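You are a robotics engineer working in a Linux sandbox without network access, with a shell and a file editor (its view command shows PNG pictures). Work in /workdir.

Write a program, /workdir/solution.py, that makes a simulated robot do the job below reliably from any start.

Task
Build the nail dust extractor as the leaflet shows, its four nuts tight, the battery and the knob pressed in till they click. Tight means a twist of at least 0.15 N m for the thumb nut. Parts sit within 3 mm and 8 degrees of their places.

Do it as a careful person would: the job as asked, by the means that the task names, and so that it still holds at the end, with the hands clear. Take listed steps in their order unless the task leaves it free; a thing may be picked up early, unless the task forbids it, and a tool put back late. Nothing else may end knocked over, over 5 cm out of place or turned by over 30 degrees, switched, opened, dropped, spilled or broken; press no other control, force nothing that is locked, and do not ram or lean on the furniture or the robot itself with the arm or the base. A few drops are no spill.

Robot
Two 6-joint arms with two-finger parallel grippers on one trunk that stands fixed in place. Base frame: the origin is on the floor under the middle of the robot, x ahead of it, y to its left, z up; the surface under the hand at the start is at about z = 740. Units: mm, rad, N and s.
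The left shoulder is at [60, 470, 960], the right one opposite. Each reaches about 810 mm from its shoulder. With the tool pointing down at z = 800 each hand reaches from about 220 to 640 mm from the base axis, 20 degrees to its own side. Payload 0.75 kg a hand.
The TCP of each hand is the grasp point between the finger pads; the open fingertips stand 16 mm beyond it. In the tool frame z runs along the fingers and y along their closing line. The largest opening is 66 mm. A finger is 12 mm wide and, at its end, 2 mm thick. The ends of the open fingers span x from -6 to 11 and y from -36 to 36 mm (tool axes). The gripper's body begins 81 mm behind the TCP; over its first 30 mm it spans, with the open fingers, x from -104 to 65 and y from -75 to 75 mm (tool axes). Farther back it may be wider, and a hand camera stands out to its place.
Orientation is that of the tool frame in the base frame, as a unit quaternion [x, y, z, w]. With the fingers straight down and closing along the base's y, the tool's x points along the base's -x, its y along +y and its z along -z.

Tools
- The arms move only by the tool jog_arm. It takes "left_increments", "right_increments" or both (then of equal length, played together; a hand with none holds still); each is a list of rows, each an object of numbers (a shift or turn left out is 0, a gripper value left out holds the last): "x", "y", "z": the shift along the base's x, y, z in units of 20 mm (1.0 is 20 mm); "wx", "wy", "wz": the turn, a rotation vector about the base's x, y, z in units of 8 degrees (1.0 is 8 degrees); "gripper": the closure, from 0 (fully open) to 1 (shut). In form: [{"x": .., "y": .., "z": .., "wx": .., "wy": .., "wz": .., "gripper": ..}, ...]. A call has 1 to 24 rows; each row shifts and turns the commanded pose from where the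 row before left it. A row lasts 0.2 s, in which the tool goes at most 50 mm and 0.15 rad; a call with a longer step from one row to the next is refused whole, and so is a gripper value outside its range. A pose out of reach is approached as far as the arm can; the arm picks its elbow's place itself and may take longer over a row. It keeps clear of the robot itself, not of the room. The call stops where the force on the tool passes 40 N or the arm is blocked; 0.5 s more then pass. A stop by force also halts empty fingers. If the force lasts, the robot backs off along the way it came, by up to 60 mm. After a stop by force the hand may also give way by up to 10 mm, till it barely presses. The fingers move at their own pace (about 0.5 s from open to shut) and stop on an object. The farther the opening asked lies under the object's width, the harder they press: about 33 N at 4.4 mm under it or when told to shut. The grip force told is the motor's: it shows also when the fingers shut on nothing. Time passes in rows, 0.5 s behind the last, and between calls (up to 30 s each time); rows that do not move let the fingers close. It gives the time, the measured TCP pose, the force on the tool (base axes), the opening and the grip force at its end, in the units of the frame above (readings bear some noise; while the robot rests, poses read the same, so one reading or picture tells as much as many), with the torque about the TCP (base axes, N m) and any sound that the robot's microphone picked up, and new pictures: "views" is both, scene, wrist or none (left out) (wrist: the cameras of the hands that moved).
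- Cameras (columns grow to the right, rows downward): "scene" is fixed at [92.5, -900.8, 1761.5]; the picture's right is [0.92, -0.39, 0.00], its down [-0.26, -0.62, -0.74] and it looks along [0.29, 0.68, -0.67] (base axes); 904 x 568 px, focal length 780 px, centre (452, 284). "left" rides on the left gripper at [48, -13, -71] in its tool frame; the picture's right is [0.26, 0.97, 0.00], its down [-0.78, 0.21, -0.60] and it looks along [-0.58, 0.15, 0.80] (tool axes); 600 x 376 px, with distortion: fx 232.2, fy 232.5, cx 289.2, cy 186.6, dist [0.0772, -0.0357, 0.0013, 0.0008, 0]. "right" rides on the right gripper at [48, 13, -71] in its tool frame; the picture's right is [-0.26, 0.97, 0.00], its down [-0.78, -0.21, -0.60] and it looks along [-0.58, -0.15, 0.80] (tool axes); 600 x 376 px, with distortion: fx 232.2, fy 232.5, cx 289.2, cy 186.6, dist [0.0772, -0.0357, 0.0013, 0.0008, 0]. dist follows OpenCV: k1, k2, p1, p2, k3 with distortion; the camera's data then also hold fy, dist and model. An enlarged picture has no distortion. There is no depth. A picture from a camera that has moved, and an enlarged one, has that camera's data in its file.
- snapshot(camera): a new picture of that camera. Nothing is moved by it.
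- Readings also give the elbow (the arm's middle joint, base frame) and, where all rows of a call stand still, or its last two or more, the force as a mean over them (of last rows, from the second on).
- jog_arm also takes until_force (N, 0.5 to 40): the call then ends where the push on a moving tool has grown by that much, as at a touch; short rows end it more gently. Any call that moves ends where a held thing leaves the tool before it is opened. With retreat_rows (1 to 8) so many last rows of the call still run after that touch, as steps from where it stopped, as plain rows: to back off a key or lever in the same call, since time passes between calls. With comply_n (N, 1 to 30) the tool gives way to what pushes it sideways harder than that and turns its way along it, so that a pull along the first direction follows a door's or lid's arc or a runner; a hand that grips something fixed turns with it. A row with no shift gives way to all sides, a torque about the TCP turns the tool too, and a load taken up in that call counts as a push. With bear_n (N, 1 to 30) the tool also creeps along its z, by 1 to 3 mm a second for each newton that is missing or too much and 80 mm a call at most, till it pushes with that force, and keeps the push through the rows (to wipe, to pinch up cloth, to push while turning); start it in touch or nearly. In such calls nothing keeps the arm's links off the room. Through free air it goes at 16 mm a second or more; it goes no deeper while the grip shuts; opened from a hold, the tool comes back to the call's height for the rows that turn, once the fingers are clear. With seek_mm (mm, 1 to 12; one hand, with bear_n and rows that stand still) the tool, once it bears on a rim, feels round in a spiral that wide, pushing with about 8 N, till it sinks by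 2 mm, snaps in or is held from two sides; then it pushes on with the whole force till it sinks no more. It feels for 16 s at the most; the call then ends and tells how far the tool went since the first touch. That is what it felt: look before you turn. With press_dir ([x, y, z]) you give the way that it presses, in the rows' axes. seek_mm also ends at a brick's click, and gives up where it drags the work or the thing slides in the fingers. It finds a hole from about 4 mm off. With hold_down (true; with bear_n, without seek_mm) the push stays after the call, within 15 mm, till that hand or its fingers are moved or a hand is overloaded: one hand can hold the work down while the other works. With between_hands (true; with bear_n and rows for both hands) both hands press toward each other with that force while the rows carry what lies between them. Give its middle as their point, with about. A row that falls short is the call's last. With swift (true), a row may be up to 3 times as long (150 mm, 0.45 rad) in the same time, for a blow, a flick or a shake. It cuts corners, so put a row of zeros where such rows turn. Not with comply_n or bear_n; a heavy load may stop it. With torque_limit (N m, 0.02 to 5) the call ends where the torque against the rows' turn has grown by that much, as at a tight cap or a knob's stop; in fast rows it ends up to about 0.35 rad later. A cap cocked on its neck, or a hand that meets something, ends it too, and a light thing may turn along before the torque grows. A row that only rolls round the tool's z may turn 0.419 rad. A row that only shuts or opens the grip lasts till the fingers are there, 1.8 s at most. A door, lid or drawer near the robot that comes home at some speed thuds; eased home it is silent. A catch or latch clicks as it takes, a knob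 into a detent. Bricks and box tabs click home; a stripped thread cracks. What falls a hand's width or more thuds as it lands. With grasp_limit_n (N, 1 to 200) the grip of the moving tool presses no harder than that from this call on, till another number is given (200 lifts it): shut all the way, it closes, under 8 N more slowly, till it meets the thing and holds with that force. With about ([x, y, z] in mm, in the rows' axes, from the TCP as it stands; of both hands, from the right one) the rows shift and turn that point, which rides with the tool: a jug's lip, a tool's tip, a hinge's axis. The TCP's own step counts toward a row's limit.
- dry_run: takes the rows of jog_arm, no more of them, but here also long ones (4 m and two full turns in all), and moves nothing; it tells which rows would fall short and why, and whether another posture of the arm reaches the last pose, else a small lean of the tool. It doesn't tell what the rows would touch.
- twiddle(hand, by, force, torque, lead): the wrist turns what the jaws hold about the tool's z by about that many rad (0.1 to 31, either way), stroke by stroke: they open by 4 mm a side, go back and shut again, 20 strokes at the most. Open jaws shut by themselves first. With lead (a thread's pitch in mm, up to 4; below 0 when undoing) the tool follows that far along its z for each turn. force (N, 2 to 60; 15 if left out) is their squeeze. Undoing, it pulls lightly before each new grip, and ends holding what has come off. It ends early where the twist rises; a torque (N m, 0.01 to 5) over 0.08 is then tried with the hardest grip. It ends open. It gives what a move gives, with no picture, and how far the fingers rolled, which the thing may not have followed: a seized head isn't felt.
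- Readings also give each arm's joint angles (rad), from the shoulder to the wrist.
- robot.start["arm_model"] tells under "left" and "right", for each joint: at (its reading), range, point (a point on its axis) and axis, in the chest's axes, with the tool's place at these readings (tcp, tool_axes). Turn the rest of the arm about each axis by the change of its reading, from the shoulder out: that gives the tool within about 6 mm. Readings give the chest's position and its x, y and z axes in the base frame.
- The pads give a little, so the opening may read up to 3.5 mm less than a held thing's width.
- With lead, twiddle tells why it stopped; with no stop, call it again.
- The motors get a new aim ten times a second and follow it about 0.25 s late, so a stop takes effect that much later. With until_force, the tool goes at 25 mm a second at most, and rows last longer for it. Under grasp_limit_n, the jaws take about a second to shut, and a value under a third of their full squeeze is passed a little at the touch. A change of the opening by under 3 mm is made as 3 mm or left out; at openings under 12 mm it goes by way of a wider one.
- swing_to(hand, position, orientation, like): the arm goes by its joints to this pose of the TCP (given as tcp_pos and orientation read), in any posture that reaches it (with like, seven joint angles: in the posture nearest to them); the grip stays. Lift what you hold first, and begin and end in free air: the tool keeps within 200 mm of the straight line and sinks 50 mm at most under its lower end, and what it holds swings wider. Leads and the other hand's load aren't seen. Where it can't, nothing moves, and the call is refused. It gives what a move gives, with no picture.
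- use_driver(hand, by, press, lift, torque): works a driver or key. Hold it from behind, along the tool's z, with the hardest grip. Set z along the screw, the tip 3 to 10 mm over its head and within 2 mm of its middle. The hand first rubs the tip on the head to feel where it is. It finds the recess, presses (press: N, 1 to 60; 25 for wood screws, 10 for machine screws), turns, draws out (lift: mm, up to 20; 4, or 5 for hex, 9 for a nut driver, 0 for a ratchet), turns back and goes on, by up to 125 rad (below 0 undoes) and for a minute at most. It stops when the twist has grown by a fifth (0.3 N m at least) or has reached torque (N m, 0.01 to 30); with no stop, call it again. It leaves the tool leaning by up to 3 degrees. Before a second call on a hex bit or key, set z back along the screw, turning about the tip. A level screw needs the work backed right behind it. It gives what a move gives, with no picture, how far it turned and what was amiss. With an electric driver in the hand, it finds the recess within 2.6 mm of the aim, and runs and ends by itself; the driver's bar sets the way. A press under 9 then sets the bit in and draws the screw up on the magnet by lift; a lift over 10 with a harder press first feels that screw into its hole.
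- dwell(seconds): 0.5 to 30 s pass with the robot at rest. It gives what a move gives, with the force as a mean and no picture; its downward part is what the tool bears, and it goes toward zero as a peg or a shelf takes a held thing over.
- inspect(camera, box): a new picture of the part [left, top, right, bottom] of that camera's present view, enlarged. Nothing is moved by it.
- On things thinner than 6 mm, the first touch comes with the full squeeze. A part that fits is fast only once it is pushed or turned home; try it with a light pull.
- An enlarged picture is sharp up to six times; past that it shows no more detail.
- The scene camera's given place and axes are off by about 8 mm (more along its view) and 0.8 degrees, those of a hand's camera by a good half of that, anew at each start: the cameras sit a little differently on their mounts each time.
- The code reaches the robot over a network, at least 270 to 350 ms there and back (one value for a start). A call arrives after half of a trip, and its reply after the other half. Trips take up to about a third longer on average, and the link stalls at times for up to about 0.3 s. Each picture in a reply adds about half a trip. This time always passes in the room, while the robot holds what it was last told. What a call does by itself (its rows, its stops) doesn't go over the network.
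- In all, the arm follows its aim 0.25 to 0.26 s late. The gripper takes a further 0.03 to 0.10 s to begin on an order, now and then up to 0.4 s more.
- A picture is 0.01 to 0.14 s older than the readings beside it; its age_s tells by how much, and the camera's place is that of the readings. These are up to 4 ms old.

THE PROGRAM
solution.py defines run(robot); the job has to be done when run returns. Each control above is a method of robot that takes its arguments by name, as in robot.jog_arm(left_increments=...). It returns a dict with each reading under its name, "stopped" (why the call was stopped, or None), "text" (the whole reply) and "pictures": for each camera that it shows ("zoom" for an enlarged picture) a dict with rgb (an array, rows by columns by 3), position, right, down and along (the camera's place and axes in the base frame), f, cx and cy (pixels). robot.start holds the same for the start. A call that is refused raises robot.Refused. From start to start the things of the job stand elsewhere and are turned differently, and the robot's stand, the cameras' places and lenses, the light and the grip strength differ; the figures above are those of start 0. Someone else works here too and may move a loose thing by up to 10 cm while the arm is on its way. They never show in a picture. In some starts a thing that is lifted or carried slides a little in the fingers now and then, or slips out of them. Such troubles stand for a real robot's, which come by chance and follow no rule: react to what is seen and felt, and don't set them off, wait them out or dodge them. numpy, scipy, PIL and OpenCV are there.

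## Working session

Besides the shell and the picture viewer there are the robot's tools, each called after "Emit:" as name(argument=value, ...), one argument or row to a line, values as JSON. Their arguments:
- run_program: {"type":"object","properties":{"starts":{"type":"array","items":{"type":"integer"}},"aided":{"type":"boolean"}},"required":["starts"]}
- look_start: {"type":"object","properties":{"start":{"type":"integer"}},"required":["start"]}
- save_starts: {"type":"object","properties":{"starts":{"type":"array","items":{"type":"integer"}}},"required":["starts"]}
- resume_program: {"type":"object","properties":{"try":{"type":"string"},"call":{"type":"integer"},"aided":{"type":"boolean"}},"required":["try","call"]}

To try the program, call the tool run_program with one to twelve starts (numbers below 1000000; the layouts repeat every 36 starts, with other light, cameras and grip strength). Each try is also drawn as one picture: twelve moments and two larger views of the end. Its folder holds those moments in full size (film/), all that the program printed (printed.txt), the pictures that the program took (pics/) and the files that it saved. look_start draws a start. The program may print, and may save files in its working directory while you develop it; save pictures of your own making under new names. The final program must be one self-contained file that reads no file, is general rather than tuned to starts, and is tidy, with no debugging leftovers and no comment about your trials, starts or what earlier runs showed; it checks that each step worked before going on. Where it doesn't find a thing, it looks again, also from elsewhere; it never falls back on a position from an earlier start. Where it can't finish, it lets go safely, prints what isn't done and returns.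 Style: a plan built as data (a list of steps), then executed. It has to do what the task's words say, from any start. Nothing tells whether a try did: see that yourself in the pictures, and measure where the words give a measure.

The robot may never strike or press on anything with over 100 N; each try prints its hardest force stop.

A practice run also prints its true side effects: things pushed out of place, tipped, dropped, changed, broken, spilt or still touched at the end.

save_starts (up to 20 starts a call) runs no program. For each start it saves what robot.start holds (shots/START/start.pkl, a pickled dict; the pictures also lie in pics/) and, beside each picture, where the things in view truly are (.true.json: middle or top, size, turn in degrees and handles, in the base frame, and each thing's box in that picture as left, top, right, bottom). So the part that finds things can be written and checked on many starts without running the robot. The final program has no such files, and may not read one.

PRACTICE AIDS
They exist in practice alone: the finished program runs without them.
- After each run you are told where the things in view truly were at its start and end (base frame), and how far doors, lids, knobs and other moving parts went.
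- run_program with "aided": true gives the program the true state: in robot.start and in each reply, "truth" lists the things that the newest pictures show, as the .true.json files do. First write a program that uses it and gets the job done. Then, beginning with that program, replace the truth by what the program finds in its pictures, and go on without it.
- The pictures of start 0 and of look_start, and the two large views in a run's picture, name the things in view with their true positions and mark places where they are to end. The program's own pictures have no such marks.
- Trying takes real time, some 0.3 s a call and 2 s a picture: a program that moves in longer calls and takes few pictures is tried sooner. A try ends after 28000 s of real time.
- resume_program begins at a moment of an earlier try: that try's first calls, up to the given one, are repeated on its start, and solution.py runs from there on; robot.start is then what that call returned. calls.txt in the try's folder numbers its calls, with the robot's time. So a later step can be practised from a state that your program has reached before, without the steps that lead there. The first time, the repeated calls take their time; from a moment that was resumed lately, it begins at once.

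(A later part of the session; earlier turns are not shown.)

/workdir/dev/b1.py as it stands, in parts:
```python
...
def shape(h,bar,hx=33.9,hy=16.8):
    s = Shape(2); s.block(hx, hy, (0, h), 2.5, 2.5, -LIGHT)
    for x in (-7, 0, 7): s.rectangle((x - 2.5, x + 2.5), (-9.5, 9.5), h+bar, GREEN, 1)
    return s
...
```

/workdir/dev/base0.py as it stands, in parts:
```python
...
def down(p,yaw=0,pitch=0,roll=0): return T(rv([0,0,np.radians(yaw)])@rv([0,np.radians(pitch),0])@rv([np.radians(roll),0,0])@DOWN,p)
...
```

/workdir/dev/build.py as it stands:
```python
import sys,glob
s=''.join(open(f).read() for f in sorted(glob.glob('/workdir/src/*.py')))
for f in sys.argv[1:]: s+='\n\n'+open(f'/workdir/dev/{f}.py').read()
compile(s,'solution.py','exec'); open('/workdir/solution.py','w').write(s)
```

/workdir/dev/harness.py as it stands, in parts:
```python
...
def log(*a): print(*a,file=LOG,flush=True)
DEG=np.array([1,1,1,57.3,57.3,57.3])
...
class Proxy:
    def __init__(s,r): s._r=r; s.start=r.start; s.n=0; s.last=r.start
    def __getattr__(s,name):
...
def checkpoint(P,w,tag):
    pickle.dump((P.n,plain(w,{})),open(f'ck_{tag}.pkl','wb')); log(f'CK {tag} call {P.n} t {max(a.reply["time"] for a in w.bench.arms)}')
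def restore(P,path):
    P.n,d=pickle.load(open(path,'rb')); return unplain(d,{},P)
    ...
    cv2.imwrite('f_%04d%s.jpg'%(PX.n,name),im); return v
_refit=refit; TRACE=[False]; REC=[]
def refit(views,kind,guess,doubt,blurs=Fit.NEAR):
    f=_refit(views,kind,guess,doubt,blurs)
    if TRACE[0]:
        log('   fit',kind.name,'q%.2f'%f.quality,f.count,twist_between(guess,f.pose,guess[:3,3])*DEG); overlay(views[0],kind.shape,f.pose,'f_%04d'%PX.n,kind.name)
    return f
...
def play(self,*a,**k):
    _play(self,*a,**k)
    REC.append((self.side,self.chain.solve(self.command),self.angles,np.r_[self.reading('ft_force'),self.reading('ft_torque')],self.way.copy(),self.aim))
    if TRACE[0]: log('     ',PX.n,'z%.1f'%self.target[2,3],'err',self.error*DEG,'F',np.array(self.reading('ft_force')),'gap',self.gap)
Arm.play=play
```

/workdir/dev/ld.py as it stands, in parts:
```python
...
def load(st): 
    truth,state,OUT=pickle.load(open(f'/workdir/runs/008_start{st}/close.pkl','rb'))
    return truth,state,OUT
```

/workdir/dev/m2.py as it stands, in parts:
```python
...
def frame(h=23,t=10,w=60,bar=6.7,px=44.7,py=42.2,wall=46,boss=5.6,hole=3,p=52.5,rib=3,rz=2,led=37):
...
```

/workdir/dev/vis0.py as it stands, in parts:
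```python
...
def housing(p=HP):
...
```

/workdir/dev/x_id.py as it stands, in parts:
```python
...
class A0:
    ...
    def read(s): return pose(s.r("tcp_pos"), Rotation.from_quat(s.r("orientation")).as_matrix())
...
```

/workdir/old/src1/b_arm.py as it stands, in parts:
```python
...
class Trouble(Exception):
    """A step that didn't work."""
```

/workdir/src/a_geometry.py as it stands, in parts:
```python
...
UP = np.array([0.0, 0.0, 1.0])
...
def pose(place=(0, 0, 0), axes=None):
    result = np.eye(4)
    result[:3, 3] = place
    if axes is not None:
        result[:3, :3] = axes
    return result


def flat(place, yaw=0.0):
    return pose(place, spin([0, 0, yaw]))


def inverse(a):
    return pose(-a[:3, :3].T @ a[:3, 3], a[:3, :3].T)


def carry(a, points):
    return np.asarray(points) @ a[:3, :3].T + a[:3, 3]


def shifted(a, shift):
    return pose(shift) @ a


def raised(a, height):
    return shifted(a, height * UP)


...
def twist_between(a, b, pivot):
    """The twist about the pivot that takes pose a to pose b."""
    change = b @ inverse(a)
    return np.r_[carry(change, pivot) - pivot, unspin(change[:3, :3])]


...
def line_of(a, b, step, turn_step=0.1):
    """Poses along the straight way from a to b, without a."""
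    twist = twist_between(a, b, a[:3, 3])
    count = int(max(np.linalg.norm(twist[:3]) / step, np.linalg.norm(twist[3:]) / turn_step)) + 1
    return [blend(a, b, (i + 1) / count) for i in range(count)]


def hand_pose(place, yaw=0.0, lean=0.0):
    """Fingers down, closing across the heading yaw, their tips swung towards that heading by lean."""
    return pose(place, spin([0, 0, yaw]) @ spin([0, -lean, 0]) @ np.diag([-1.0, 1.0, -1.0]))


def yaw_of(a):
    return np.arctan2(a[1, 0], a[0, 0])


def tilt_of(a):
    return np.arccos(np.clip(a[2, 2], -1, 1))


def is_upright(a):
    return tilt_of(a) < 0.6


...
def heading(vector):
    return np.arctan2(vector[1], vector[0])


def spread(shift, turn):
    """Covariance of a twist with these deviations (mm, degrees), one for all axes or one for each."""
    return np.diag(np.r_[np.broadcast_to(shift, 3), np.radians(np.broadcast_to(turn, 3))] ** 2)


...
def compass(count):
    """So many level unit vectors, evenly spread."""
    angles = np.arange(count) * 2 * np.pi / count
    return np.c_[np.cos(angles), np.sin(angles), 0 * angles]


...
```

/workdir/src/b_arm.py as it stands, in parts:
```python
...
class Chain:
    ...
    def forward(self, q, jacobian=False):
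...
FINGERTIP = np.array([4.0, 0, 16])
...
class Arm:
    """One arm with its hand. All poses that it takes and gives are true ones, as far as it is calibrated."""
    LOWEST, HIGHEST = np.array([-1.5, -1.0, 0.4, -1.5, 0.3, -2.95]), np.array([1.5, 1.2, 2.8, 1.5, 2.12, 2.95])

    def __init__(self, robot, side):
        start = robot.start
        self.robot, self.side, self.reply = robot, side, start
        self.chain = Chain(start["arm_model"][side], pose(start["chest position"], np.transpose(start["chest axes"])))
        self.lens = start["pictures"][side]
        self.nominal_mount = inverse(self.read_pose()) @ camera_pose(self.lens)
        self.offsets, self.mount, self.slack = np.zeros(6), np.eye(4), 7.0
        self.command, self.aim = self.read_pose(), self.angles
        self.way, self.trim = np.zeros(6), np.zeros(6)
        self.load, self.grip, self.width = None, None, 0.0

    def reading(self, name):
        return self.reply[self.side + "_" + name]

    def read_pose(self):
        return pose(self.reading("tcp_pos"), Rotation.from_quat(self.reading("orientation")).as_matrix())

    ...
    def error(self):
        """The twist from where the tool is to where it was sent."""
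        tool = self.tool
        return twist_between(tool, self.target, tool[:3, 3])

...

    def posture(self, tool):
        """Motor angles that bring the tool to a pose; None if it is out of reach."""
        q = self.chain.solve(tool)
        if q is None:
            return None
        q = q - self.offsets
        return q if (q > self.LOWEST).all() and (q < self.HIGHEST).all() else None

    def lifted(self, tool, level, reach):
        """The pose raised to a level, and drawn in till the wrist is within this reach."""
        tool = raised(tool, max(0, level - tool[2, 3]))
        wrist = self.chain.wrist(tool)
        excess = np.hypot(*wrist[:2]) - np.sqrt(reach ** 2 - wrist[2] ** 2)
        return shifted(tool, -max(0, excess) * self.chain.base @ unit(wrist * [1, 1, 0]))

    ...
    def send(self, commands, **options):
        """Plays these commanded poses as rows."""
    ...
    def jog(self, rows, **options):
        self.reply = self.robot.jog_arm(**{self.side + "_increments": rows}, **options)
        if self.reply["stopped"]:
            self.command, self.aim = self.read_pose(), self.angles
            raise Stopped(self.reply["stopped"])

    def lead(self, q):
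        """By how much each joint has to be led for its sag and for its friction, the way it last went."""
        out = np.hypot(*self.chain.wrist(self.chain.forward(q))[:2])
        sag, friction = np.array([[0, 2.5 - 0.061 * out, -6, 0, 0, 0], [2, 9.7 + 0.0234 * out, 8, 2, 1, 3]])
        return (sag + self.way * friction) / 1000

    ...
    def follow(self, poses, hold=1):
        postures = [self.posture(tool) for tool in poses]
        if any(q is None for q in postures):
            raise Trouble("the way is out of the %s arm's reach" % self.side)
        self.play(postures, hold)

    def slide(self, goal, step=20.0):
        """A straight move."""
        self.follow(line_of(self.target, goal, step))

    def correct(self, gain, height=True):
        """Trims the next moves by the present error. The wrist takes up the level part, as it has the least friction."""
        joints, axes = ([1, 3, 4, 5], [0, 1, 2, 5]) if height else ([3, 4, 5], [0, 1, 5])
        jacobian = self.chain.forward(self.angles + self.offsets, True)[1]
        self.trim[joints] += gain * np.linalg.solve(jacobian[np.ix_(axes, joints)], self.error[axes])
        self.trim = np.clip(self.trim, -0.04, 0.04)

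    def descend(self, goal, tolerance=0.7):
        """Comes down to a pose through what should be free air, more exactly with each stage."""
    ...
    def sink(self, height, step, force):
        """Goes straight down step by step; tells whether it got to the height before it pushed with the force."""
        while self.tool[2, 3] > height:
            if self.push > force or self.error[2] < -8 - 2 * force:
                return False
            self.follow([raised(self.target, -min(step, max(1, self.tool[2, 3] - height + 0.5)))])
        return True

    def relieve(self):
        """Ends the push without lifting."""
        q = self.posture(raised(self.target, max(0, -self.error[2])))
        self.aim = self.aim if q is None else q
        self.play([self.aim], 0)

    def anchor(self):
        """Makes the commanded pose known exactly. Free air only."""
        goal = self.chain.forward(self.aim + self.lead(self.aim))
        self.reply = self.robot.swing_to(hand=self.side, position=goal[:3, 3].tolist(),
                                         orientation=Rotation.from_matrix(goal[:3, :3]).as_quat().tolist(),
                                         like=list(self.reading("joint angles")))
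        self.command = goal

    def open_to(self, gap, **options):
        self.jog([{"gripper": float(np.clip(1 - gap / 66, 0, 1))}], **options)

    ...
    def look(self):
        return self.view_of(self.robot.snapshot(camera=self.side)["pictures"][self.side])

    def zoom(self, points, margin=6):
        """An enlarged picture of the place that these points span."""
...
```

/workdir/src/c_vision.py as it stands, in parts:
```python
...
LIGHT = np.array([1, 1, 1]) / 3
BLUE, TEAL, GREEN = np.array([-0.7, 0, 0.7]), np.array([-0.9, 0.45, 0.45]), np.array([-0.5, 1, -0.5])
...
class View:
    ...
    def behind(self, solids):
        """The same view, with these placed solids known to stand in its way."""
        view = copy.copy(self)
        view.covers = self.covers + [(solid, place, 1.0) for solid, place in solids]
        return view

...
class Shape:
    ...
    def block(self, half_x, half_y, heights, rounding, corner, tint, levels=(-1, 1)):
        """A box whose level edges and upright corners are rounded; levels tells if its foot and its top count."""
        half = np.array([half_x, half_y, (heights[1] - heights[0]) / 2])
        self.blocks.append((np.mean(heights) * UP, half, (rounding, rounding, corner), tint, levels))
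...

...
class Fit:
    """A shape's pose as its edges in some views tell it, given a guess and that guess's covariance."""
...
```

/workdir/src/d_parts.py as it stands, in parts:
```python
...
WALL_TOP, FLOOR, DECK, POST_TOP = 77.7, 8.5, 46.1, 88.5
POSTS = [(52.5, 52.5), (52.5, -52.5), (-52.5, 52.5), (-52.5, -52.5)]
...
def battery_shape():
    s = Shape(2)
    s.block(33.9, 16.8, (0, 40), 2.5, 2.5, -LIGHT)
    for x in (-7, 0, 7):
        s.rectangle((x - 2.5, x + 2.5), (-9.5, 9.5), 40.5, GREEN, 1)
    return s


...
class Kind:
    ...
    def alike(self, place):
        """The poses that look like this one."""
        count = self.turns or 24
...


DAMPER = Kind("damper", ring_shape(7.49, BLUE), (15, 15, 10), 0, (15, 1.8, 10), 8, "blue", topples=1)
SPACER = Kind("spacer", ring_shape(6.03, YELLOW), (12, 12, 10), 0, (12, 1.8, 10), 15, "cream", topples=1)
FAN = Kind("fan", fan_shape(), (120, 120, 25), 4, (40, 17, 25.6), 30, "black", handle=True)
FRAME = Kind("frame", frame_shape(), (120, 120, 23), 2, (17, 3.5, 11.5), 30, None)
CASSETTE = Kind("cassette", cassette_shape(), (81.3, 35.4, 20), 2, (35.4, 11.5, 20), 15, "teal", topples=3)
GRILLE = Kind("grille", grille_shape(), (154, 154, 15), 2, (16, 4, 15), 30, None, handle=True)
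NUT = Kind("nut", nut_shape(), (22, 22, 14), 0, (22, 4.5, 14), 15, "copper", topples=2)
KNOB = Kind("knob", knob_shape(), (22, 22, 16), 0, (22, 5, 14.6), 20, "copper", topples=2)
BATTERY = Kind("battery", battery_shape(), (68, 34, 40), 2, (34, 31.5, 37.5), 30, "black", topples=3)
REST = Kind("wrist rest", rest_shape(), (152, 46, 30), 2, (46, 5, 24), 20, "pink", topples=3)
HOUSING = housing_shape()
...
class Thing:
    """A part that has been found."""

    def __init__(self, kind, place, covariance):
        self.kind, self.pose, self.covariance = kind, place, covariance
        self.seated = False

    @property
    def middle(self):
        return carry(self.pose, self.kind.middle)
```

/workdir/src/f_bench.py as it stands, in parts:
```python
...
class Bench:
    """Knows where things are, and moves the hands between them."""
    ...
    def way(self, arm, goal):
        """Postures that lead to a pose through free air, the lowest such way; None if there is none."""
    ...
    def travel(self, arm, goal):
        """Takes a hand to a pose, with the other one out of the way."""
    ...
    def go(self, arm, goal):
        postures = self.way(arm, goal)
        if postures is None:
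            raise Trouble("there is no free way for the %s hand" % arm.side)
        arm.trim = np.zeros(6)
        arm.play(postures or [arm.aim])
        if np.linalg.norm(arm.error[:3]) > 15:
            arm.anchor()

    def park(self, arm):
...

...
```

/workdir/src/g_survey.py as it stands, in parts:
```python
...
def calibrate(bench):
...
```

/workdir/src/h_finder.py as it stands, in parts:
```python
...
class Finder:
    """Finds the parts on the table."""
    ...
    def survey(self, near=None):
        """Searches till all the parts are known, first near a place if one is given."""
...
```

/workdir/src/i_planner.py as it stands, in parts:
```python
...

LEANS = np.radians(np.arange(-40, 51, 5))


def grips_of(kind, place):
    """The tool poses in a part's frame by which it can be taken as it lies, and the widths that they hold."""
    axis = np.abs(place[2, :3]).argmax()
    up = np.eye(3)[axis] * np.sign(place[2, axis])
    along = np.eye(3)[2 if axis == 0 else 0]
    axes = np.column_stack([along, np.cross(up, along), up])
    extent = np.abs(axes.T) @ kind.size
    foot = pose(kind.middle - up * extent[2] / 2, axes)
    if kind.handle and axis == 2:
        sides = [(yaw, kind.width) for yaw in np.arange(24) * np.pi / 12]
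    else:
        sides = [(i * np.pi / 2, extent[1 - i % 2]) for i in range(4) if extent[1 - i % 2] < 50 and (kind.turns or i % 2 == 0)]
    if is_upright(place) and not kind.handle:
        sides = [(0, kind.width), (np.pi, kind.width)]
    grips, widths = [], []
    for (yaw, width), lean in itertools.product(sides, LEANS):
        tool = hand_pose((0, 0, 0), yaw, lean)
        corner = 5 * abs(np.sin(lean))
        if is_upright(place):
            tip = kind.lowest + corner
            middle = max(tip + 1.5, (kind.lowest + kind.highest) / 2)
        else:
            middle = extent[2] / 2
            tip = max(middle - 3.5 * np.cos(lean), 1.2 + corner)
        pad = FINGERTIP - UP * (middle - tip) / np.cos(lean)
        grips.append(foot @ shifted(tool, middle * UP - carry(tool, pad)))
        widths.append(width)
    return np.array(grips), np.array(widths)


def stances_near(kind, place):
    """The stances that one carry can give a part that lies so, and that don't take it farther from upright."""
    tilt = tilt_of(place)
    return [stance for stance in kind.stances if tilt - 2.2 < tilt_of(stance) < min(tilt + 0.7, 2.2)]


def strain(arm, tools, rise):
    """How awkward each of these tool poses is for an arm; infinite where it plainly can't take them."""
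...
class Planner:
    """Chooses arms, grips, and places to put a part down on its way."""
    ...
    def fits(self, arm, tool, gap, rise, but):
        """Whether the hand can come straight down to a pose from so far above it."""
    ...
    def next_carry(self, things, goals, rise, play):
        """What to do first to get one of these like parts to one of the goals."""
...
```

```bash
cd /workdir && python - <<'E'
import re
def sub(path,a,b,n=1):
    s=open(path).read(); assert a in s,(path,a); open(path,'w').write(s.replace(a,b) if n==0 else s.replace(a,b,n))
P='src/d_parts.py'
sub(P,'s.block(33.9, 16.8, (0, 40), 2.5, 2.5, -LIGHT)','s.block(33.9, 16.8, (0, 42), 2.5, 2.5, -LIGHT)')
sub(P,'(-9.5, 9.5), 40.5, GREEN','(-9.5, 9.5), 42, GREEN')
sub(P,'(68, 34, 40), 2, (34, 31.5, 37.5)','(68, 34, 42), 2, (34, 33.5, 39.5)')
P='src/b_arm.py'
sub(P,'''np.array([1.5, 1.2, 2.8, 1.5, 2.12, 2.95])
''','''np.array([1.5, 1.2, 2.8, 1.5, 2.12, 2.95])
    STIFFNESS = np.array([200, 270, 230, 60, 90, 20])  # N m per rad
''')
sub(P,'''        self.load, self.grip, self.width = None, None, 0.0
''','''        self.load, self.grip, self.width = None, None, 0.0
        self.adrift, self.clicked = True, False
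''')
sub(P,'''    def posture(self, tool):''','''    @property
    def twist(self):
        """The torque against a clockwise turn about the upright, as the wrist's roll tells it."""
        axis = self.read_pose()[:3, 2]
        return np.dot(self.reading("ft_torque"), axis) / axis[2]

    def posture(self, tool):''')
sub(P,'''        if self.reply["stopped"]:
            self.command, self.aim = self.read_pose(), self.angles
''','''        self.clicked |= any(sound in str(self.reply.get("heard")) for sound in ("snap", "click"))
        if self.reply["stopped"]:
            self.command, self.aim, self.adrift = self.read_pose(), self.angles, True
''')
sub(P,'''    def relieve(self):''','''    def bear(self, force):
        """Pushes straight down with the fingertips, from the height that they have got to."""
        self.aim = self.reachable(raised(self.target, -max(0, self.error[2])))
        tool, jacobian = self.chain.forward(self.aim + self.offsets, True)
        torques = -force * np.r_[UP, np.cross(tool[:3, :3] @ FINGERTIP, UP)] @ jacobian / 1000
        self.send([self.chain.forward(self.aim + self.lead(self.aim) + self.trim + torques / self.STIFFNESS)] * 2)

    def relieve(self):''')
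sub(P,'''        postures = [self.posture(tool) for tool in poses]
        if any(q is None for q in postures):
            raise Trouble("the way is out of the %s arm's reach" % self.side)
        self.play(postures, hold)
''','''        self.play([self.reachable(tool) for tool in poses], hold)
''')
sub(P,'''    def lifted(self''','''    def reachable(self, tool):
        q = self.posture(tool)
        if q is None:
            raise Trouble("the way is out of the %s arm's reach" % self.side)
        return q

    def lifted(self''')
sub(P,'''        self.command = goal
''','''        self.command, self.adrift = goal, False
''')
sub(P,'''    def relieve(self):''','''    def rise(self, height):
        """Goes straight up, by as much of this height as the reach allows."""
        start = raised(self.target, max(0, -self.error[2]))
        poses = itertools.takewhile(lambda tool: self.posture(tool) is not None, line_of(start, raised(start, height), 7))
        self.play([self.posture(tool) for tool in poses] or [self.aim])

    def relieve(self):''')
P='src/f_bench.py'
sub(P,'if np.linalg.norm(arm.error[:3]) > 15:','if arm.adrift or np.linalg.norm(arm.error[:3]) > 15:')
P='src/i_planner.py'
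s=open(P).read()
a=s.index('    grips, widths = [], []'); b=s.index('def stances_near')
s=s[:a]+'''    grips = [foot @ (upright_grip(kind, yaw, lean) if is_upright(place) else toppled_grip(extent[2], yaw, lean))
             for (yaw, _), lean in itertools.product(sides, LEANS)]
    return np.array(grips), np.repeat([width for _, width in sides], len(LEANS))


'''+s[b:]
s=s.replace('''def grips_of(kind, place):''','''def pinch(yaw, lean, middle, tip):
    """The tool pose in which the pads cross the upright through the origin at one height, with their tips at another."""
    tool = hand_pose((0, 0, 0), yaw, lean)
    return shifted(tool, middle * UP - carry(tool, FINGERTIP - UP * (middle - tip) / np.cos(lean)))


def upright_grip(kind, yaw, lean):
    tip = kind.lowest + 5 * abs(np.sin(lean))
    return pinch(yaw, lean, max(tip + 1.5, (kind.lowest + kind.highest) / 2), tip)


def toppled_grip(height, yaw, lean):
    return pinch(yaw, lean, height / 2, max(height / 2 - 3.5 * np.cos(lean), 1.2 + 5 * abs(np.sin(lean))))


def grips_of(kind, place):''')
s+='''
    def stroke(self, nut):
        """The arm that best turns a nut, and its grips on the nut along one clockwise stroke."""
        options, centre = [], pose(nut.pose[:3, 3])
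        for arm, lean in itertools.product(self.bench.arms, LEANS[LEANS >= 0]):
            outwards = heading(nut.middle - arm.chain.shoulder)
            grips = [raised(upright_grip(NUT, outwards, lean), 1.5)]
            while len(grips) < 24 and all(np.isfinite(strain(arm, centre @ grip, 12)) and self.fits(arm, centre @ grip, 36, 12, [nut])
                                          for grip in (grips[0], grips[-1])):
                grips = [flat((0, 0, 0), TURN_STEP) @ grips[0], *grips, flat((0, 0, 0), -TURN_STEP) @ grips[-1]]
            options.append((len(grips) * TURN_STEP - 2.5 * lean, arm, grips[1:-1]))
        _, arm, grips = max(options, key=lambda option: option[0])
        if len(grips) < 5:
            raise Trouble("no hand can turn the nut")
        return arm, grips

    def poke(self, thing):
        """The arm that best presses on a part, and its pose with the shut fingertips on the part's top."""
        options, top = [], carry(thing.pose, 2 * thing.kind.middle)
        for arm, lean in itertools.product(self.bench.arms, LEANS[LEANS >= 0]):
            tool = hand_pose((0, 0, 0), heading(top - arm.chain.shoulder), lean)
            tool = shifted(tool, top - carry(tool, FINGERTIP + [4 * (lean > 0.1), 0, 0]))
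            if self.fits(arm, tool, 0, 30, [thing]):
                options.append((float(strain(arm, tool, 30)), arm, tool))
        if not options:
            raise Trouble("no hand can press on the %s" % thing.kind.name)
        return min(options, key=lambda option: option[0])[1:]
'''
s=s.replace('LEANS = np.radians(np.arange(-40, 51, 5))\n','LEANS = np.radians(np.arange(-40, 51, 5))\nTURN_STEP = 0.13\n')
open(P,'w').write(s)
E
cat > src/j_worker.py <<'E'


# ---------------------------------------------------------------- handling

class Lost(Trouble):
    """A part that isn't where it was, on the table or in the hand."""

    def __init__(self, thing, why):
        super().__init__("the %s %s" % (thing.kind.name, why))
        self.thing = thing


def close_view(arm, kind, place, margin):
    return arm.zoom(carry(place, kind.middle + (kind.corners - kind.middle) * (1 + margin / kind.radius)), 2)


class Worker:
    """Takes parts up and puts them down."""

    def __init__(self, robot):
        self.bench = Bench(robot)
        self.finder = Finder(self.bench)
        self.shunned = []

    @property
    def planner(self):
        return Planner(self.bench, self.shunned)

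    def check_place(self, arm, thing):
        """Makes sure from above that a part still lies where it did, and tells its place more exactly."""
        view = close_view(arm, thing.kind, thing.pose, 10)
        tilt = 0.3 if thing.kind.radius < 15 else 1
        fit = refit([view], thing.kind, thing.pose, spread([2, 2, 0.8], [tilt, tilt, 2]), Fit.WIDE)
        if fit.quality < 0.5:
            raise Lost(thing, "has moved")
        thing.pose = fit.pose

    def check_load(self, arm):
        """Makes sure that a part is still in the hand, and tells how it sits there."""
        thing, kind = arm.load, arm.load.kind
        thing.pose = arm.tool @ arm.grip
        if arm.gap < arm.width - 5:
            arm.load = None
            raise Lost(thing, "has left the hand")
        view = close_view(arm, kind, thing.pose, 8)
        view.tinted = kind is not SPACER
        fit = refit([view], kind, view.tool @ arm.grip, spread([1.2, 1.2, 0.7], 1.5))
        arm.grip = inverse(view.tool) @ fit.pose

    def take(self, how):
        arm, thing, kind = how.arm, how.thing, how.thing.kind
        arm.open_to(how.opening)
        self.bench.travel(arm, raised(thing.pose @ how.grip, 40))
        self.check_place(arm, thing)
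        self.shunned.append(thing.pose @ how.grip)
        arm.descend(thing.pose @ how.grip, 1.0)
        arm.open_to(0, grasp_limit_n=kind.squeeze)
        offset = (inverse(arm.tool) @ thing.pose @ how.grip)[:3, 3]
        if not -5 < arm.gap - how.width < 2.5:
            arm.open_to(how.opening)
            raise Lost(thing, "isn't between the fingers")
        arm.load, arm.grip, arm.width = thing, shifted(inverse(how.grip), offset * [1, 0, 1]), how.width
        arm.rise(40)
        self.check_load(arm)
        self.shunned.pop()

    def let_go(self, arm, rise, play=6):
        arm.relieve()
        arm.load.pose = arm.tool @ arm.grip
        arm.open_to(arm.width + play)
        arm.load = None
        arm.rise(rise)

    def set_down(self, arm, place):
        """Puts what a hand holds down by touch."""
        self.bench.travel(arm, raised(place @ inverse(arm.grip), 40))
        self.check_load(arm)
        tool = place @ inverse(arm.grip)
        arm.descend(raised(tool, 5), 1.5)
        arm.sink(tool[2, 3] - 6, 1.5, 3)
        self.let_go(arm, 40)

    def fetch(self, kind, goal, rise, play):
        """Gets a part into a hand that can take it to the goal."""
        for _ in range(4):
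            things = [thing for thing in self.bench.things if thing.kind is kind and not thing.seated]
            if not things:
                raise Trouble("no %s is to be seen" % kind.name)
            how = self.planner.next_carry(things, kind.alike(goal), rise, play)
            self.take(how)
            if how.last:
                return how
            self.set_down(how.arm, how.goal)
        raise Trouble("the %s doesn't get within reach" % kind.name)

    def among_parts(self, view, but=None):
        """The view with the fitted parts and the hand's load known to stand in its way."""
        things = [thing for thing in self.bench.things if thing.seated and thing is not but]
        view = view.behind((solid, thing.pose) for thing in things for solid in thing.kind.shape.solids)
        view.covers += view.load
        return view

    def housing_from(self, arm):
        """The housing's pose as it shows from here."""
        return Fit([self.among_parts(arm.look())], HOUSING, self.bench.housing, spread([1.5, 1.5, 0.5], [0.1, 0.1, 0.4]), Fit.FINE).pose
E
cat > src/k_builder.py <<'E'


# ---------------------------------------------------------------- the job

class Step:
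    """One line of the plan: what to do with which kind of part, and where its seat is in the housing's frame.

    mouth: the height at which the part meets its guides. low: the height at which it is let go, if not in its seat.
    rests: the height at which it then stays, if not in its seat. play: by how much the fingers open to let it go.
    """

    def __init__(self, action, kind, place, yaw=0.0, mouth=POST_TOP, low=None, rests=None, play=6):
        self.action, self.kind, self.seat = action, kind, flat(place, yaw)
        self.mouth, self.play = mouth, play
        self.low, self.rests = low or place[2], rests or place[2]

    def at(self, height):
        return raised(self.seat, height - self.seat[2, 3])

    def __str__(self):
        return "%s the %s at %.0f, %.0f" % (self.action, self.kind.name, *self.seat[:2, 3])


SHAFT, POCKET = (-42, -108, 48), (59.5, -108, 21.5)
NUT_SEAT, THREAD_TOP, PITCH = 78.4, 83.4, 0.8
PLAN = [
    *[Step("fit", DAMPER, (x, y, FLOOR), low=79) for x, y in POSTS],
    Step("fit", FAN, (0, 0, 18.5)),
    *[Step("fit", SPACER, (x, y, 43.5), low=79) for x, y in POSTS],
    Step("fit", FRAME, (0, 0, 53.5)),
    *[Step("fit", CASSETTE, (0, y, 55.5), mouth=65.5) for y in (26.7, -26.7)],
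    Step("fit", GRILLE, (0, 0, 76.5)),
    *[step for x, y in POSTS for step in (Step("fit", NUT, (x, y, NUT_SEAT), low=THREAD_TOP, rests=THREAD_TOP),
                                          Step("tighten", NUT, (x, y, NUT_SEAT)))],
    Step("fit", KNOB, SHAFT, mouth=56, low=50, rests=50),
    Step("press", KNOB, SHAFT),
    Step("fit", BATTERY, POCKET, mouth=DECK, low=37.5, rests=37.5, play=4),
    Step("press", BATTERY, POCKET),
    Step("fit", REST, (105, 0, WALL_TOP), yaw=np.pi / 2, mouth=87),
]


class Builder(Worker):
    """Does the steps of the plan."""
    TRIES = 4

    def prepare(self):
        calibrate(self.bench)
        self.finder.survey()

    def do(self, step):
        for tries_left in reversed(range(self.TRIES)):
            try:
                return getattr(self, step.action)(step)
            except Trouble as trouble:
                print("%s: %s" % (step, trouble))
                if not tries_left:
                    raise
                self.clear_hands()
                if isinstance(trouble, Lost):
                    self.bench.things.remove(trouble.thing)
                    self.finder.survey(trouble.thing.middle)

    def clear_hands(self):
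        for arm in self.bench.arms:
            if arm not in self.bench.away:
                arm.rise(40)

    def part_at(self, step):
        seat = (self.bench.housing @ step.seat)[:3, 3]
        return min((thing for thing in self.bench.things if thing.kind is step.kind and thing.seated),
                   key=lambda thing: np.linalg.norm(thing.pose[:3, 3] - seat))

    def fit(self, step):
        rise = max(step.mouth + 22, POST_TOP + 15) - step.low
        how = self.fetch(step.kind, self.bench.housing @ step.at(step.low), rise, step.play)
        arm, thing, goal = how.arm, how.thing, inverse(self.bench.housing) @ how.goal
        for miss in [np.zeros(3), np.zeros(3), *compass(4)]:
            self.bench.travel(arm, raised(self.bench.housing @ goal @ inverse(arm.grip), rise))
            self.check_load(arm)
            if self.insert(arm, shifted(self.housing_from(arm) @ goal, miss) @ inverse(arm.grip), step.mouth - step.low):
                break
            arm.rise(rise)
        else:
            raise Trouble("the %s doesn't go in" % step.kind.name)
        self.let_go(arm, rise, step.play)
        thing.pose = raised(self.bench.housing @ goal, step.rests - step.low)
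        self.confirm(arm, thing)
        thing.seated = True

    def insert(self, arm, tool, depth):
        """Lowers a part into its guides, which begin so far above the pose; tells whether it got there."""
        level = tool[2, 3]
        arm.descend(raised(tool, depth + 2.5), 0.6)
        if arm.sink(level + max(0, depth - 6), 2.5, 6):
            arm.sink(level - 2, 4, 6)
        return arm.tool[2, 3] < level + 2.5

    def confirm(self, arm, thing):
        """Makes sure that a part shows in its place."""
        view = self.among_parts(close_view(arm, thing.kind, thing.pose, 8), thing).behind(self.bench.fixtures)
        view.tinted = thing.kind not in (SPACER, KNOB)
        fit = refit([view], thing.kind, thing.pose, spread([1, 1, 2], 1), Fit.WIDE)
        return fit

    def tighten(self, step):
        nut = self.part_at(step)
        arm, grips = self.planner.stroke(nut)
        arm.open_to(36)
        self.bench.travel(arm, raised(pose(nut.pose[:3, 3]) @ grips[0], 12))
        turned, looked, firm = 0.0, -np.inf, 0
        while firm < 2:
            if turned > looked + 6:
                nut.pose, looked = pose(self.confirm(arm, nut).pose[:3, 3]), turned
            if turned > 70:
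                raise Trouble("the nut doesn't get tight")
            gone, tight = self.turn(arm, nut, grips, turned > 28)
            turned, firm = turned + gone, (firm + 1) * tight
        arm.rise(30)

    def turn(self, arm, nut, grips, carefully):
        """One stroke, from above the nut and back there; tells how far it went and whether the nut was tight."""
        tools = [raised(nut.pose @ grip, -i * TURN_STEP * PITCH / (2 * np.pi)) for i, grip in enumerate(grips)]
        arm.slide(tools[0], 2.5)
        arm.correct(0.6)
        if np.linalg.norm(arm.error[:3]) > 2.5:
            arm.play([arm.aim])
        arm.open_to(0, grasp_limit_n=40 if carefully else NUT.squeeze)
        if abs(arm.gap - 21) > 2.5:
            raise Trouble("the nut isn't between the fingers")
        done, twists, tight = 1, [], False
        while done < len(tools) and not tight:
            piece = tools[done:done + 2 if carefully else None]
            arm.follow(piece)
            done += len(piece)
            twists.append(arm.twist)
            tight = carefully and (twists[-1] > 0.33 or sum(twists[-3:]) > 0.65)
        arm.open_to(36)
        nut.pose = raised(nut.pose, tools[done - 1][2, 3] - tools[0][2, 3])
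        arm.follow([raised(tool, 5) for tool in tools[done - 1::-1]])
        return (done - 1) * TURN_STEP, tight

    def press(self, step):
        thing = self.part_at(step)
        arm, tool = self.planner.poke(thing)
        arm.open_to(0, grasp_limit_n=10)
        self.bench.travel(arm, raised(tool, 30))
        arm.descend(raised(tool, 5))
        arm.clicked, force = False, 6
        arm.sink((self.bench.housing @ step.seat)[2, 3] - thing.pose[2, 3] + tool[2, 3] - 3, 1.5, 3)
        while not arm.clicked and force < 36:
            level = arm.tool[2, 3]
            arm.bear(force)
            force += 2.5 * (level - arm.tool[2, 3] < 0.7)
        arm.bear(0)
        arm.rise(30)
        if not arm.clicked:
            raise Trouble("the %s doesn't click" % step.kind.name)
        thing.pose = raised(thing.pose, (self.bench.housing @ step.seat)[2, 3] - thing.pose[2, 3])

    def finish(self):
        self.clear_hands()
        for arm in self.bench.arms:
            self.bench.park(arm)


def run(robot):
    builder, steps = Builder(robot), list(PLAN)
    try:
        builder.prepare()
        while steps:
            builder.do(steps[0])
            steps.pop(0)
    except (Trouble, robot.Refused) as trouble:
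        print("Not done, as %s:" % trouble, "; ".join(map(str, steps)))
    builder.finish()
E
cat > dev/x_log.py <<'E'
def wrap(cls,name,before=None,after=None):
    f=getattr(cls,name)
    def g(self,*a,**k):
        if before: before(self,*a,**k)
        r=f(self,*a,**k)
        if after: after(self,r,*a,**k)
        return r
    setattr(cls,name,g)
def lean_of(T): return np.degrees(np.arccos(-T[2,2].clip(-1,1)))
wrap(Worker,'take',lambda s,how: log(' TAKE',how.thing.kind.name,how.thing.pose[:3,3],'tilt %.0f'%np.degrees(tilt_of(how.thing.pose)),how.arm.side,'lean %.0f->%.0f'%(lean_of(how.thing.pose@how.grip),lean_of(how.goal@how.grip)),'cost %.1f'%how.cost,how.last or how.goal[:3,3],'call',PX.n),
     lambda s,r,how: log('   gap',how.arm.gap,how.arm.reading('grasp_force')))
wrap(Worker,'housing_from',None,lambda s,r,arm: log('   housing',twist_between(s.bench.housing,r,(arm.tool)[:3,3])*DEG))
wrap(Builder,'insert',None,lambda s,r,arm,tool,depth: log('   insert',r,'over %.1f'%(arm.tool[2,3]-tool[2,3]),'err',arm.error*DEG,'push %.1f'%arm.push,'call',PX.n))
wrap(Planner,'stroke',None,lambda s,r,nut: log(' STROKE',r[0].side,len(r[1]),'lean %.0f'%lean_of(r[1][0]),'D %.0f'%np.linalg.norm((nut.middle-r[0].chain.shoulder)[:2])))
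wrap(Planner,'poke',None,lambda s,r,th: log(' POKE',r[0].side,'lean %.0f'%lean_of(r[1])))
wrap(Arm,'bear',None,lambda s,r,f: log('   bear',f,'err',s.error*DEG,'z %.1f'%s.tool[2,3],'F',np.array(s.reading('ft_force'))))
TW=[]
_tw=Arm.twist
def _twist(s):
    t=_tw.fget(s); TW.append((t,s.error)); return t
Arm.twist=property(_twist)
def _turned(s,r,arm,nut,grips,c):
    log('   turn',PX.n,'%.1f'%r[0],r[1],'tw',[int(100*t) for t,_ in TW],'maxerr',np.abs([e[:3] for _,e in TW]).max(0),'end',TW[-1][1][:3]); TW.clear()
wrap(Builder,'turn',None,_turned)
def do_steps(P,w,steps):
    for i in steps:
        log('STEP',i,PLAN[i],'call',P.n,'real %.0f'%(time.time()-T0)); w.do(PLAN[i]); checkpoint(P,w,'%02d'%(i+1))
T0=time.time()
def upgrade(w):
    w.__class__=Builder; w.__dict__.setdefault('shunned',[])
    for a in w.bench.arms: a.__dict__.setdefault('adrift',False); a.__dict__.setdefault('clicked',False)
    return w
E
cat > dev/x_t9.py <<'E'
def main(P):
    global LEANS
    w=upgrade(restore(P,'/workdir/runs/020_start15/ck_grille.pkl')); TRACE[0]=1
    for t in w.bench.things:
        if t.kind is BATTERY: t.pose=raised(t.pose,-2)
    L=LEANS
    for k,lean in enumerate((35,20,0,40)):
        do_steps(P,w,[13+2*k]); LEANS=np.radians([lean]); do_steps(P,w,[14+2*k]); LEANS=L
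    do_steps(P,w,[21]); LEANS=np.radians([25]); do_steps(P,w,[22]); LEANS=L
    do_steps(P,w,[23]); LEANS=np.radians([25]); do_steps(P,w,[24]); LEANS=L
    do_steps(P,w,[25]); w.finish()
E
sed -i "s/    if TRACE\[0\]: log('     ',PX.n,'z%.1f'/    if TRACE[0]>1: log('     ',PX.n,'z%.1f'/; s/^_refit=refit; TRACE=\[False\]/_refit=refit; TRACE=[0]/; s/s._r=r; s.start=r.start;/s._r=r; s.start=r.start; s.Refused=getattr(r,'Refused',None);/" dev/harness.py
python dev/build.py harness x_log x_t9
```

```text
(no output)
```

Emit:
resume_program(
  try="020_start15",
  call=717,
)

```text
start 15: the program ran to its end; ended at 1280 s after 33 calls; force stops 0; side effects: none; picture: runs/026_start15/film.png
truly, at the start (base frame, mm): extractor housing middle [460.0, 200.0, 784.0], turned -90.0 degrees; fan damper middle [270.0, 570.0, 745.0], turned 122.0 degrees; frame spacer middle [277.0, 527.0, 745.0], turned 1.0 degrees; fan damper middle [327.0, 329.0, 745.0], turned 92.0 degrees; frame spacer middle [289.0, 129.0, 745.0], turned -135.0 degrees; fan damper middle [288.0, 697.0, 745.0], turned 179.0 degrees; frame spacer middle [350.0, 470.0, 753.0], turned 80.0 degrees; fan damper middle [301.0, 663.0, 745.0], turned 18.0 degrees; frame spacer middle [291.0, 330.0, 745.0], turned -67.0 degrees; extractor fan middle [482.0, 638.0, 760.0], turned 137.0 degrees; filter frame middle [547.0, 407.0, 759.0], turned -125.0 degrees; filter cassette middle [546.0, -139.0, 758.0], turned -90.0 degrees; filter cassette middle [529.0, -312.0, 750.0], turned 113.0 degrees; extractor grille middle [497.0, -1.0, 763.0], turned 92.0 degrees; wrist rest middle [313.0, -147.0, 763.0], turned 80.0 degrees; thumb nut middle [282.0, 53.0, 747.0], turned 87.0 degrees
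truly, at the end (base frame, mm): extractor housing middle [460.0, 200.0, 784.0], turned -90.0 degrees; extractor fan middle [436.0, 225.0, 770.0], turned 90.0 degrees; filter frame middle [435.0, 225.0, 804.0], turned -90.0 degrees; filter cassette middle [436.0, 252.0, 805.0], turned 90.0 degrees; filter cassette middle [436.0, 199.0, 805.0], turned -90.0 degrees; extractor grille middle [435.0, 226.0, 823.0], turned 90.0 degrees; wrist rest middle [313.0, -147.0, 763.0], turned 80.0 degrees; thumb nut middle [487.0, 278.0, 830.0], turned 114.0 degrees; thumb nut middle [375.0, -31.0, 755.0], turned 163.0 degrees; thumb nut middle [282.0, 295.0, 747.0], turned -176.0 degrees; thumb nut middle [305.0, 189.0, 747.0], turned 177.0 degrees; battery pack middle [444.0, -139.0, 769.0], turned -90.0 degrees; speed knob middle [281.0, -29.0, 748.0], turned 58.0 degrees; fan board middle [450.0, 485.0, 745.0], turned -90.0 degrees; dust extractor leaflet middle [789.0, 219.0, 873.0], turned -94.0 degrees; grille board middle [450.0, -85.0, 748.0], turned -90.0 degrees
tighten the nut at 52, 52: no hand can turn the nut
tighten the nut at 52, 52: no hand can turn the nut
tighten the nut at 52, 52: no hand can turn the nut
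tighten the nut at 52, 52: no hand can turn the nut
 line 1806, in tighten
    arm, grips = self.planner.stroke(nut)
                 ~~~~~~~~~~~~~~~~~~~^^^^^
  File "solution.py", line 1952, in g
    r=f(self,*a,**k)
  File "solution.py", line 1580, in stroke
    raise Trouble("no hand can turn the nut")
<run_path>.Trouble: no hand can turn the nut
```

```bash
cd /workdir && cut -c1-170 runs/026_start15/log.txt
```

```text
STEP 13 fit the nut at 52, 52 call 717 real 1
 TAKE nut [289.3  56.  740.2] tilt 0 left lean 0->0 cost 0.0 True call 717
   fit nut q0.75 144 [ 0.3 -0.1  0.5 -0.  -0.  -0. ]
   fit nut q0.73 96 [ 0.4  0.2  0.2 -0.7 -0.1  0. ]
   gap 20.5 12.8
   fit nut q0.77 98 [-0.1 -0.   0.  -0.6  0.4  0. ]
   housing [-0.   0.6  0.3 -0.   0.   0.2]
   insert True over -0.2 err [-0.4 -0.3 -2.1  0.2 -0.3 -0.1] push 7.2 call 743
   fit nut q0.72 144 [-0.3  0.3  0.5  0.2 -0.1  0. ]
CK 14 call 747 t 1272.8
STEP 14 tighten the nut at 52, 52 call 747 real 31
Traceback (most recent call last):
  File "solution.py", line 1926, in run
    try: main(PX)
         ~~~~^^^^
  File "solution.py", line 1989, in main
    do_steps(P,w,[13+2*k]); LEANS=np.radians([lean]); do_steps(P,w,[14+2*k]); LEANS=L
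                                                      ~~~~~~~~^^^^^^^^^^^^^^
  File "solution.py", line 1974, in do_steps
    log('STEP',i,PLAN[i],'call',P.n,'real %.0f'%(time.time()-T0)); w.do(PLAN[i]); checkpoint(P,w,'%02d'%(i+1))
                                                                   ~~~~^^^^^^^^^
  File "solution.py", line 1752, in do
    return getattr(self, step.action)(step)
           ~~~~~~~~~~~~~~~~~~~~~~~~~~^^^^^^
  File "solution.py", line 1806, in tighten
    arm, grips = self.planner.stroke(nut)
                 ~~~~~~~~~~~~~~~~~~~^^^^^
  File "solution.py", line 1952, in g
    r=f(self,*a,**k)
  File "solution.py", line 1580, in stroke
    raise Trouble("no hand can turn the nut")
<run_path>.Trouble: no hand can turn the nut
```

```bash
cd /workdir && cat > dev/x_full.py <<'E'
def main(P):
    w=Builder(P); w.prepare(); checkpoint(P,w,'00'); TRACE[0]=1
    log('housing',w.bench.housing[:3,3],np.degrees(yaw_of(w.bench.housing)),'mats',len(w.bench.mats),'things',len(w.bench.things))
    do_steps(P,w,range(len(PLAN))); w.finish(); print('DONE')
E
python dev/build.py harness x_log x_full
```

```text
(no output)
```

Emit:
run_program(
  starts=[1,2,6],
)

```text
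start 1: the program ran to its end; ended at 1266 s after 547 calls; force stops 0; side effects: none; picture: runs/027_start1/film.png
truly, at the start (base frame, mm): extractor housing middle [460.0, 0.0, 784.0], turned -90.0 degrees; fan damper middle [345.0, 295.0, 753.0], turned 14.0 degrees; fan damper middle [442.0, 131.0, 745.0], turned -18.0 degrees; frame spacer middle [331.0, 230.0, 753.0], turned -68.0 degrees; frame spacer middle [316.0, -93.0, 745.0], turned 125.0 degrees; fan damper middle [285.0, 53.0, 745.0], turned 179.0 degrees; frame spacer middle [278.0, 320.0, 745.0], turned 174.0 degrees; extractor fan middle [502.0, 357.0, 760.0], turned -90.0 degrees; filter frame middle [502.0, 213.0, 759.0], turned -90.0 degrees; filter cassette middle [599.0, -377.0, 757.0], turned 95.0 degrees; filter cassette middle [517.0, -519.0, 750.0], turned 105.0 degrees; extractor grille middle [502.0, -223.0, 763.0], turned -90.0 degrees; wrist rest middle [334.0, -447.0, 760.0], turned 10.0 degrees; thumb nut middle [290.0, 100.0, 747.0], turned -83.0 degrees; thumb nut middle [618.0, -102.0, 747.0], turned -64.0 degrees; thumb nut middle [323.0, -269.0, 755.0], turned 77.0 degrees
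truly, at the end (base frame, mm): extractor housing middle [460.0, 0.0, 784.0], turned -90.0 degrees; frame spacer middle [521.0, 486.0, 745.0], turned 115.0 degrees; fan damper middle [382.0, 78.0, 753.0], turned -153.0 degrees; frame spacer middle [331.0, 230.0, 753.0], turned -68.0 degrees; frame spacer middle [316.0, -93.0, 745.0], turned 125.0 degrees; fan damper middle [487.0, 78.0, 753.0], turned -165.0 degrees; frame spacer middle [278.0, 320.0, 745.0], turned 174.0 degrees; extractor fan middle [502.0, 357.0, 760.0], turned -90.0 degrees; filter frame middle [502.0, 213.0, 759.0], turned -90.0 degrees; filter cassette middle [599.0, -377.0, 757.0], turned 95.0 degrees; filter cassette middle [517.0, -519.0, 750.0], turned 105.0 degrees; extractor grille middle [502.0, -223.0, 763.0], turned -90.0 degrees; wrist rest middle [334.0, -447.0, 760.0], turned 10.0 degrees; thumb nut middle [290.0, 100.0, 747.0], turned -83.0 degrees; thumb nut middle [323.0, -269.0, 755.0], turned 77.0 degrees; thumb nut middle [476.0, -422.0, 755.0], turned -176.0 degrees
fit the damper at -52, -52: no damper is to be seen
fit the damper at -52, -52: no damper is to be seen
fit the damper at -52, -52: no damper is to be seen
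fit the damper at -52, -52: no damper is to be seen
~~~~~~~~~~~~~~~~~~~~~~~~~^^^^^^
  File "solution.py", line 1774, in fit
    how = self.fetch(step.kind, self.bench.housing @ step.at(step.low), rise, step.play)
  File "solution.py", line 1681, in fetch
    raise Trouble("no %s is to be seen" % kind.name)
<run_path>.Trouble: no damper is to be seen

start 2: the program ran to its end; ended at 2517 s after 1181 calls; force stops 0; side effects: none; picture: runs/027_start2/film.png
truly, at the start (base frame, mm): extractor housing middle [510.0, 50.0, 784.0], turned -90.0 degrees; fan damper middle [341.0, 213.0, 745.0], turned 61.0 degrees; frame spacer middle [340.0, 298.0, 745.0], turned 108.0 degrees; fan damper middle [369.0, 32.0, 745.0], turned 57.0 degrees; frame spacer middle [405.0, 333.0, 753.0], turned 149.0 degrees; fan damper middle [378.0, 93.0, 745.0], turned -88.0 degrees; frame spacer middle [348.0, 79.0, 745.0], turned 108.0 degrees; fan damper middle [379.0, 536.0, 745.0], turned -38.0 degrees; frame spacer middle [434.0, 281.0, 753.0], turned -111.0 degrees; extractor fan middle [579.0, 484.0, 760.0], turned -141.0 degrees; filter frame middle [608.0, 288.0, 759.0], turned 154.0 degrees; filter cassette middle [500.0, -368.0, 758.0], turned -161.0 degrees; filter cassette middle [680.0, -387.0, 756.0], turned 43.0 degrees; extractor grille middle [589.0, -182.0, 763.0], turned -95.0 degrees; wrist rest middle [422.0, -286.0, 763.0], turned -95.0 degrees; thumb nut middle [321.0, -243.0, 747.0], turned -157.0 degrees
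truly, at the end (base frame, mm): extractor housing middle [510.0, 50.0, 784.0], turned -90.0 degrees; frame spacer middle [433.0, 129.0, 788.0], turned 95.0 degrees; frame spacer middle [433.0, 23.0, 788.0], turned 120.0 degrees; fan damper middle [433.0, 24.0, 753.0], turned -132.0 degrees; fan damper middle [433.0, 128.0, 753.0], turned -99.0 degrees; frame spacer middle [538.0, 128.0, 788.0], turned -113.0 degrees; extractor fan middle [486.0, 75.0, 770.0], turned 180.0 degrees; filter frame middle [608.0, 288.0, 759.0], turned 154.0 degrees; filter cassette middle [500.0, -368.0, 758.0], turned -161.0 degrees; filter cassette middle [680.0, -387.0, 756.0], turned 43.0 degrees; extractor grille middle [589.0, -182.0, 763.0], turned -95.0 degrees; wrist rest middle [422.0, -286.0, 763.0], turned -95.0 degrees; thumb nut middle [321.0, -243.0, 747.0], turned -157.0 degrees; thumb nut middle [330.0, -290.0, 747.0], turned 1.0 degrees; thumb nut middle [305.0, 2.0, 747.0], turned 86.0 degrees; thumb nut middle [337.0, -182.0, 747.0], turned -29.0 degrees
fit the fan at 0, 0: stopped in row 4 (left hand): the held thing left the tool; the commanded pose is now the measured one
fit the fan at 0, 0: the fan has moved
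fit the spacer at 52, 52: the spacer has moved
fit the frame at 0, 0: no frame is to be seen
fit the frame at 0, 0: no frame is to be seen
fit the frame at 0, 0: no frame is to be seen
fit the frame at 0, 0: no frame is to be seen
~~~~~~~~~~~~~~~~~~~~~~~~~~^^^^^^
  File "solution.py", line 1774, in fit
    how = self.fetch(step.kind, self.bench.housing @ step.at(step.low), rise, step.play)
  File "solution.py", line 1681, in fetch
    raise Trouble("no %s is to be seen" % kind.name)
<run_path>.Trouble: no frame is to be seen

start 6: the program ran to its end; ended at 3466 s after 1700 calls; force stops 0; side effects: none; picture: runs/027_start6/film.png
truly, at the start (base frame, mm): extractor housing middle [475.0, -9.0, 784.0], turned -93.0 degrees; fan damper middle [280.0, 263.0, 745.0], turned 111.0 degrees; frame spacer middle [288.0, 329.0, 745.0], turned -177.0 degrees; fan damper middle [294.0, 71.0, 745.0], turned 24.0 degrees; frame spacer middle [403.0, 145.0, 753.0], turned -179.0 degrees; fan damper middle [269.0, -7.0, 745.0], turned -175.0 degrees; frame spacer middle [389.0, 520.0, 745.0], turned 159.0 degrees; fan damper middle [369.0, 254.0, 753.0], turned 172.0 degrees; frame spacer middle [277.0, 398.0, 745.0], turned -102.0 degrees; extractor fan middle [574.0, 409.0, 760.0], turned 56.0 degrees; filter frame middle [576.0, 202.0, 759.0], turned -20.0 degrees; filter cassette middle [386.0, -478.0, 750.0], turned -81.0 degrees; filter cassette middle [581.0, -370.0, 758.0], turned 92.0 degrees; extractor grille middle [502.0, -223.0, 763.0], turned -90.0 degrees; wrist rest middle [363.0, -314.0, 763.0], turned 92.0 degrees; thumb nut middle [455.0, 141.0, 755.0], turned 125.0 degrees
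truly, at the end (base frame, mm): extractor housing middle [470.0, -8.0, 784.0], turned -93.0 degrees; filter frame middle [447.0, 20.0, 804.0], turned 87.0 degrees; filter cassette middle [448.0, 47.0, 805.0], turned 87.0 degrees; filter cassette middle [445.0, -7.0, 805.0], turned 87.0 degrees; extractor grille middle [447.0, 20.0, 823.0], turned -93.0 degrees; wrist rest middle [363.0, -314.0, 763.0], turned 92.0 degrees; thumb nut middle [392.0, -30.0, 825.0], turned 41.0 degrees; thumb nut middle [397.0, 75.0, 825.0], turned -50.0 degrees; battery pack middle [444.0, -339.0, 769.0], turned -90.0 degrees; speed knob middle [455.0, -104.0, 797.0], turned 97.0 degrees; grille board middle [450.0, -285.0, 748.0], turned -90.0 degrees; fan board middle [450.0, 285.0, 745.0], turned -90.0 degrees; dust extractor leaflet middle [781.0, 5.0, 873.0], turned -86.0 degrees
fit the nut at -52, -52: the nut has moved
fit the knob at -42, -108: the knob doesn't go in
fit the knob at -42, -108: the knob has moved
fit the knob at -42, -108: no knob is to be seen
fit the knob at -42, -108: no knob is to be seen
 ~~~~~~~~~~~~~~~~~~~~~~~~~~^^^^^^
  File "solution.py", line 1774, in fit
    how = self.fetch(step.kind, self.bench.housing @ step.at(step.low), rise, step.play)
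  File "solution.py", line 1681, in fetch
    raise Trouble("no %s is to be seen" % kind.name)
<run_path>.Trouble: no knob is to be seen
```

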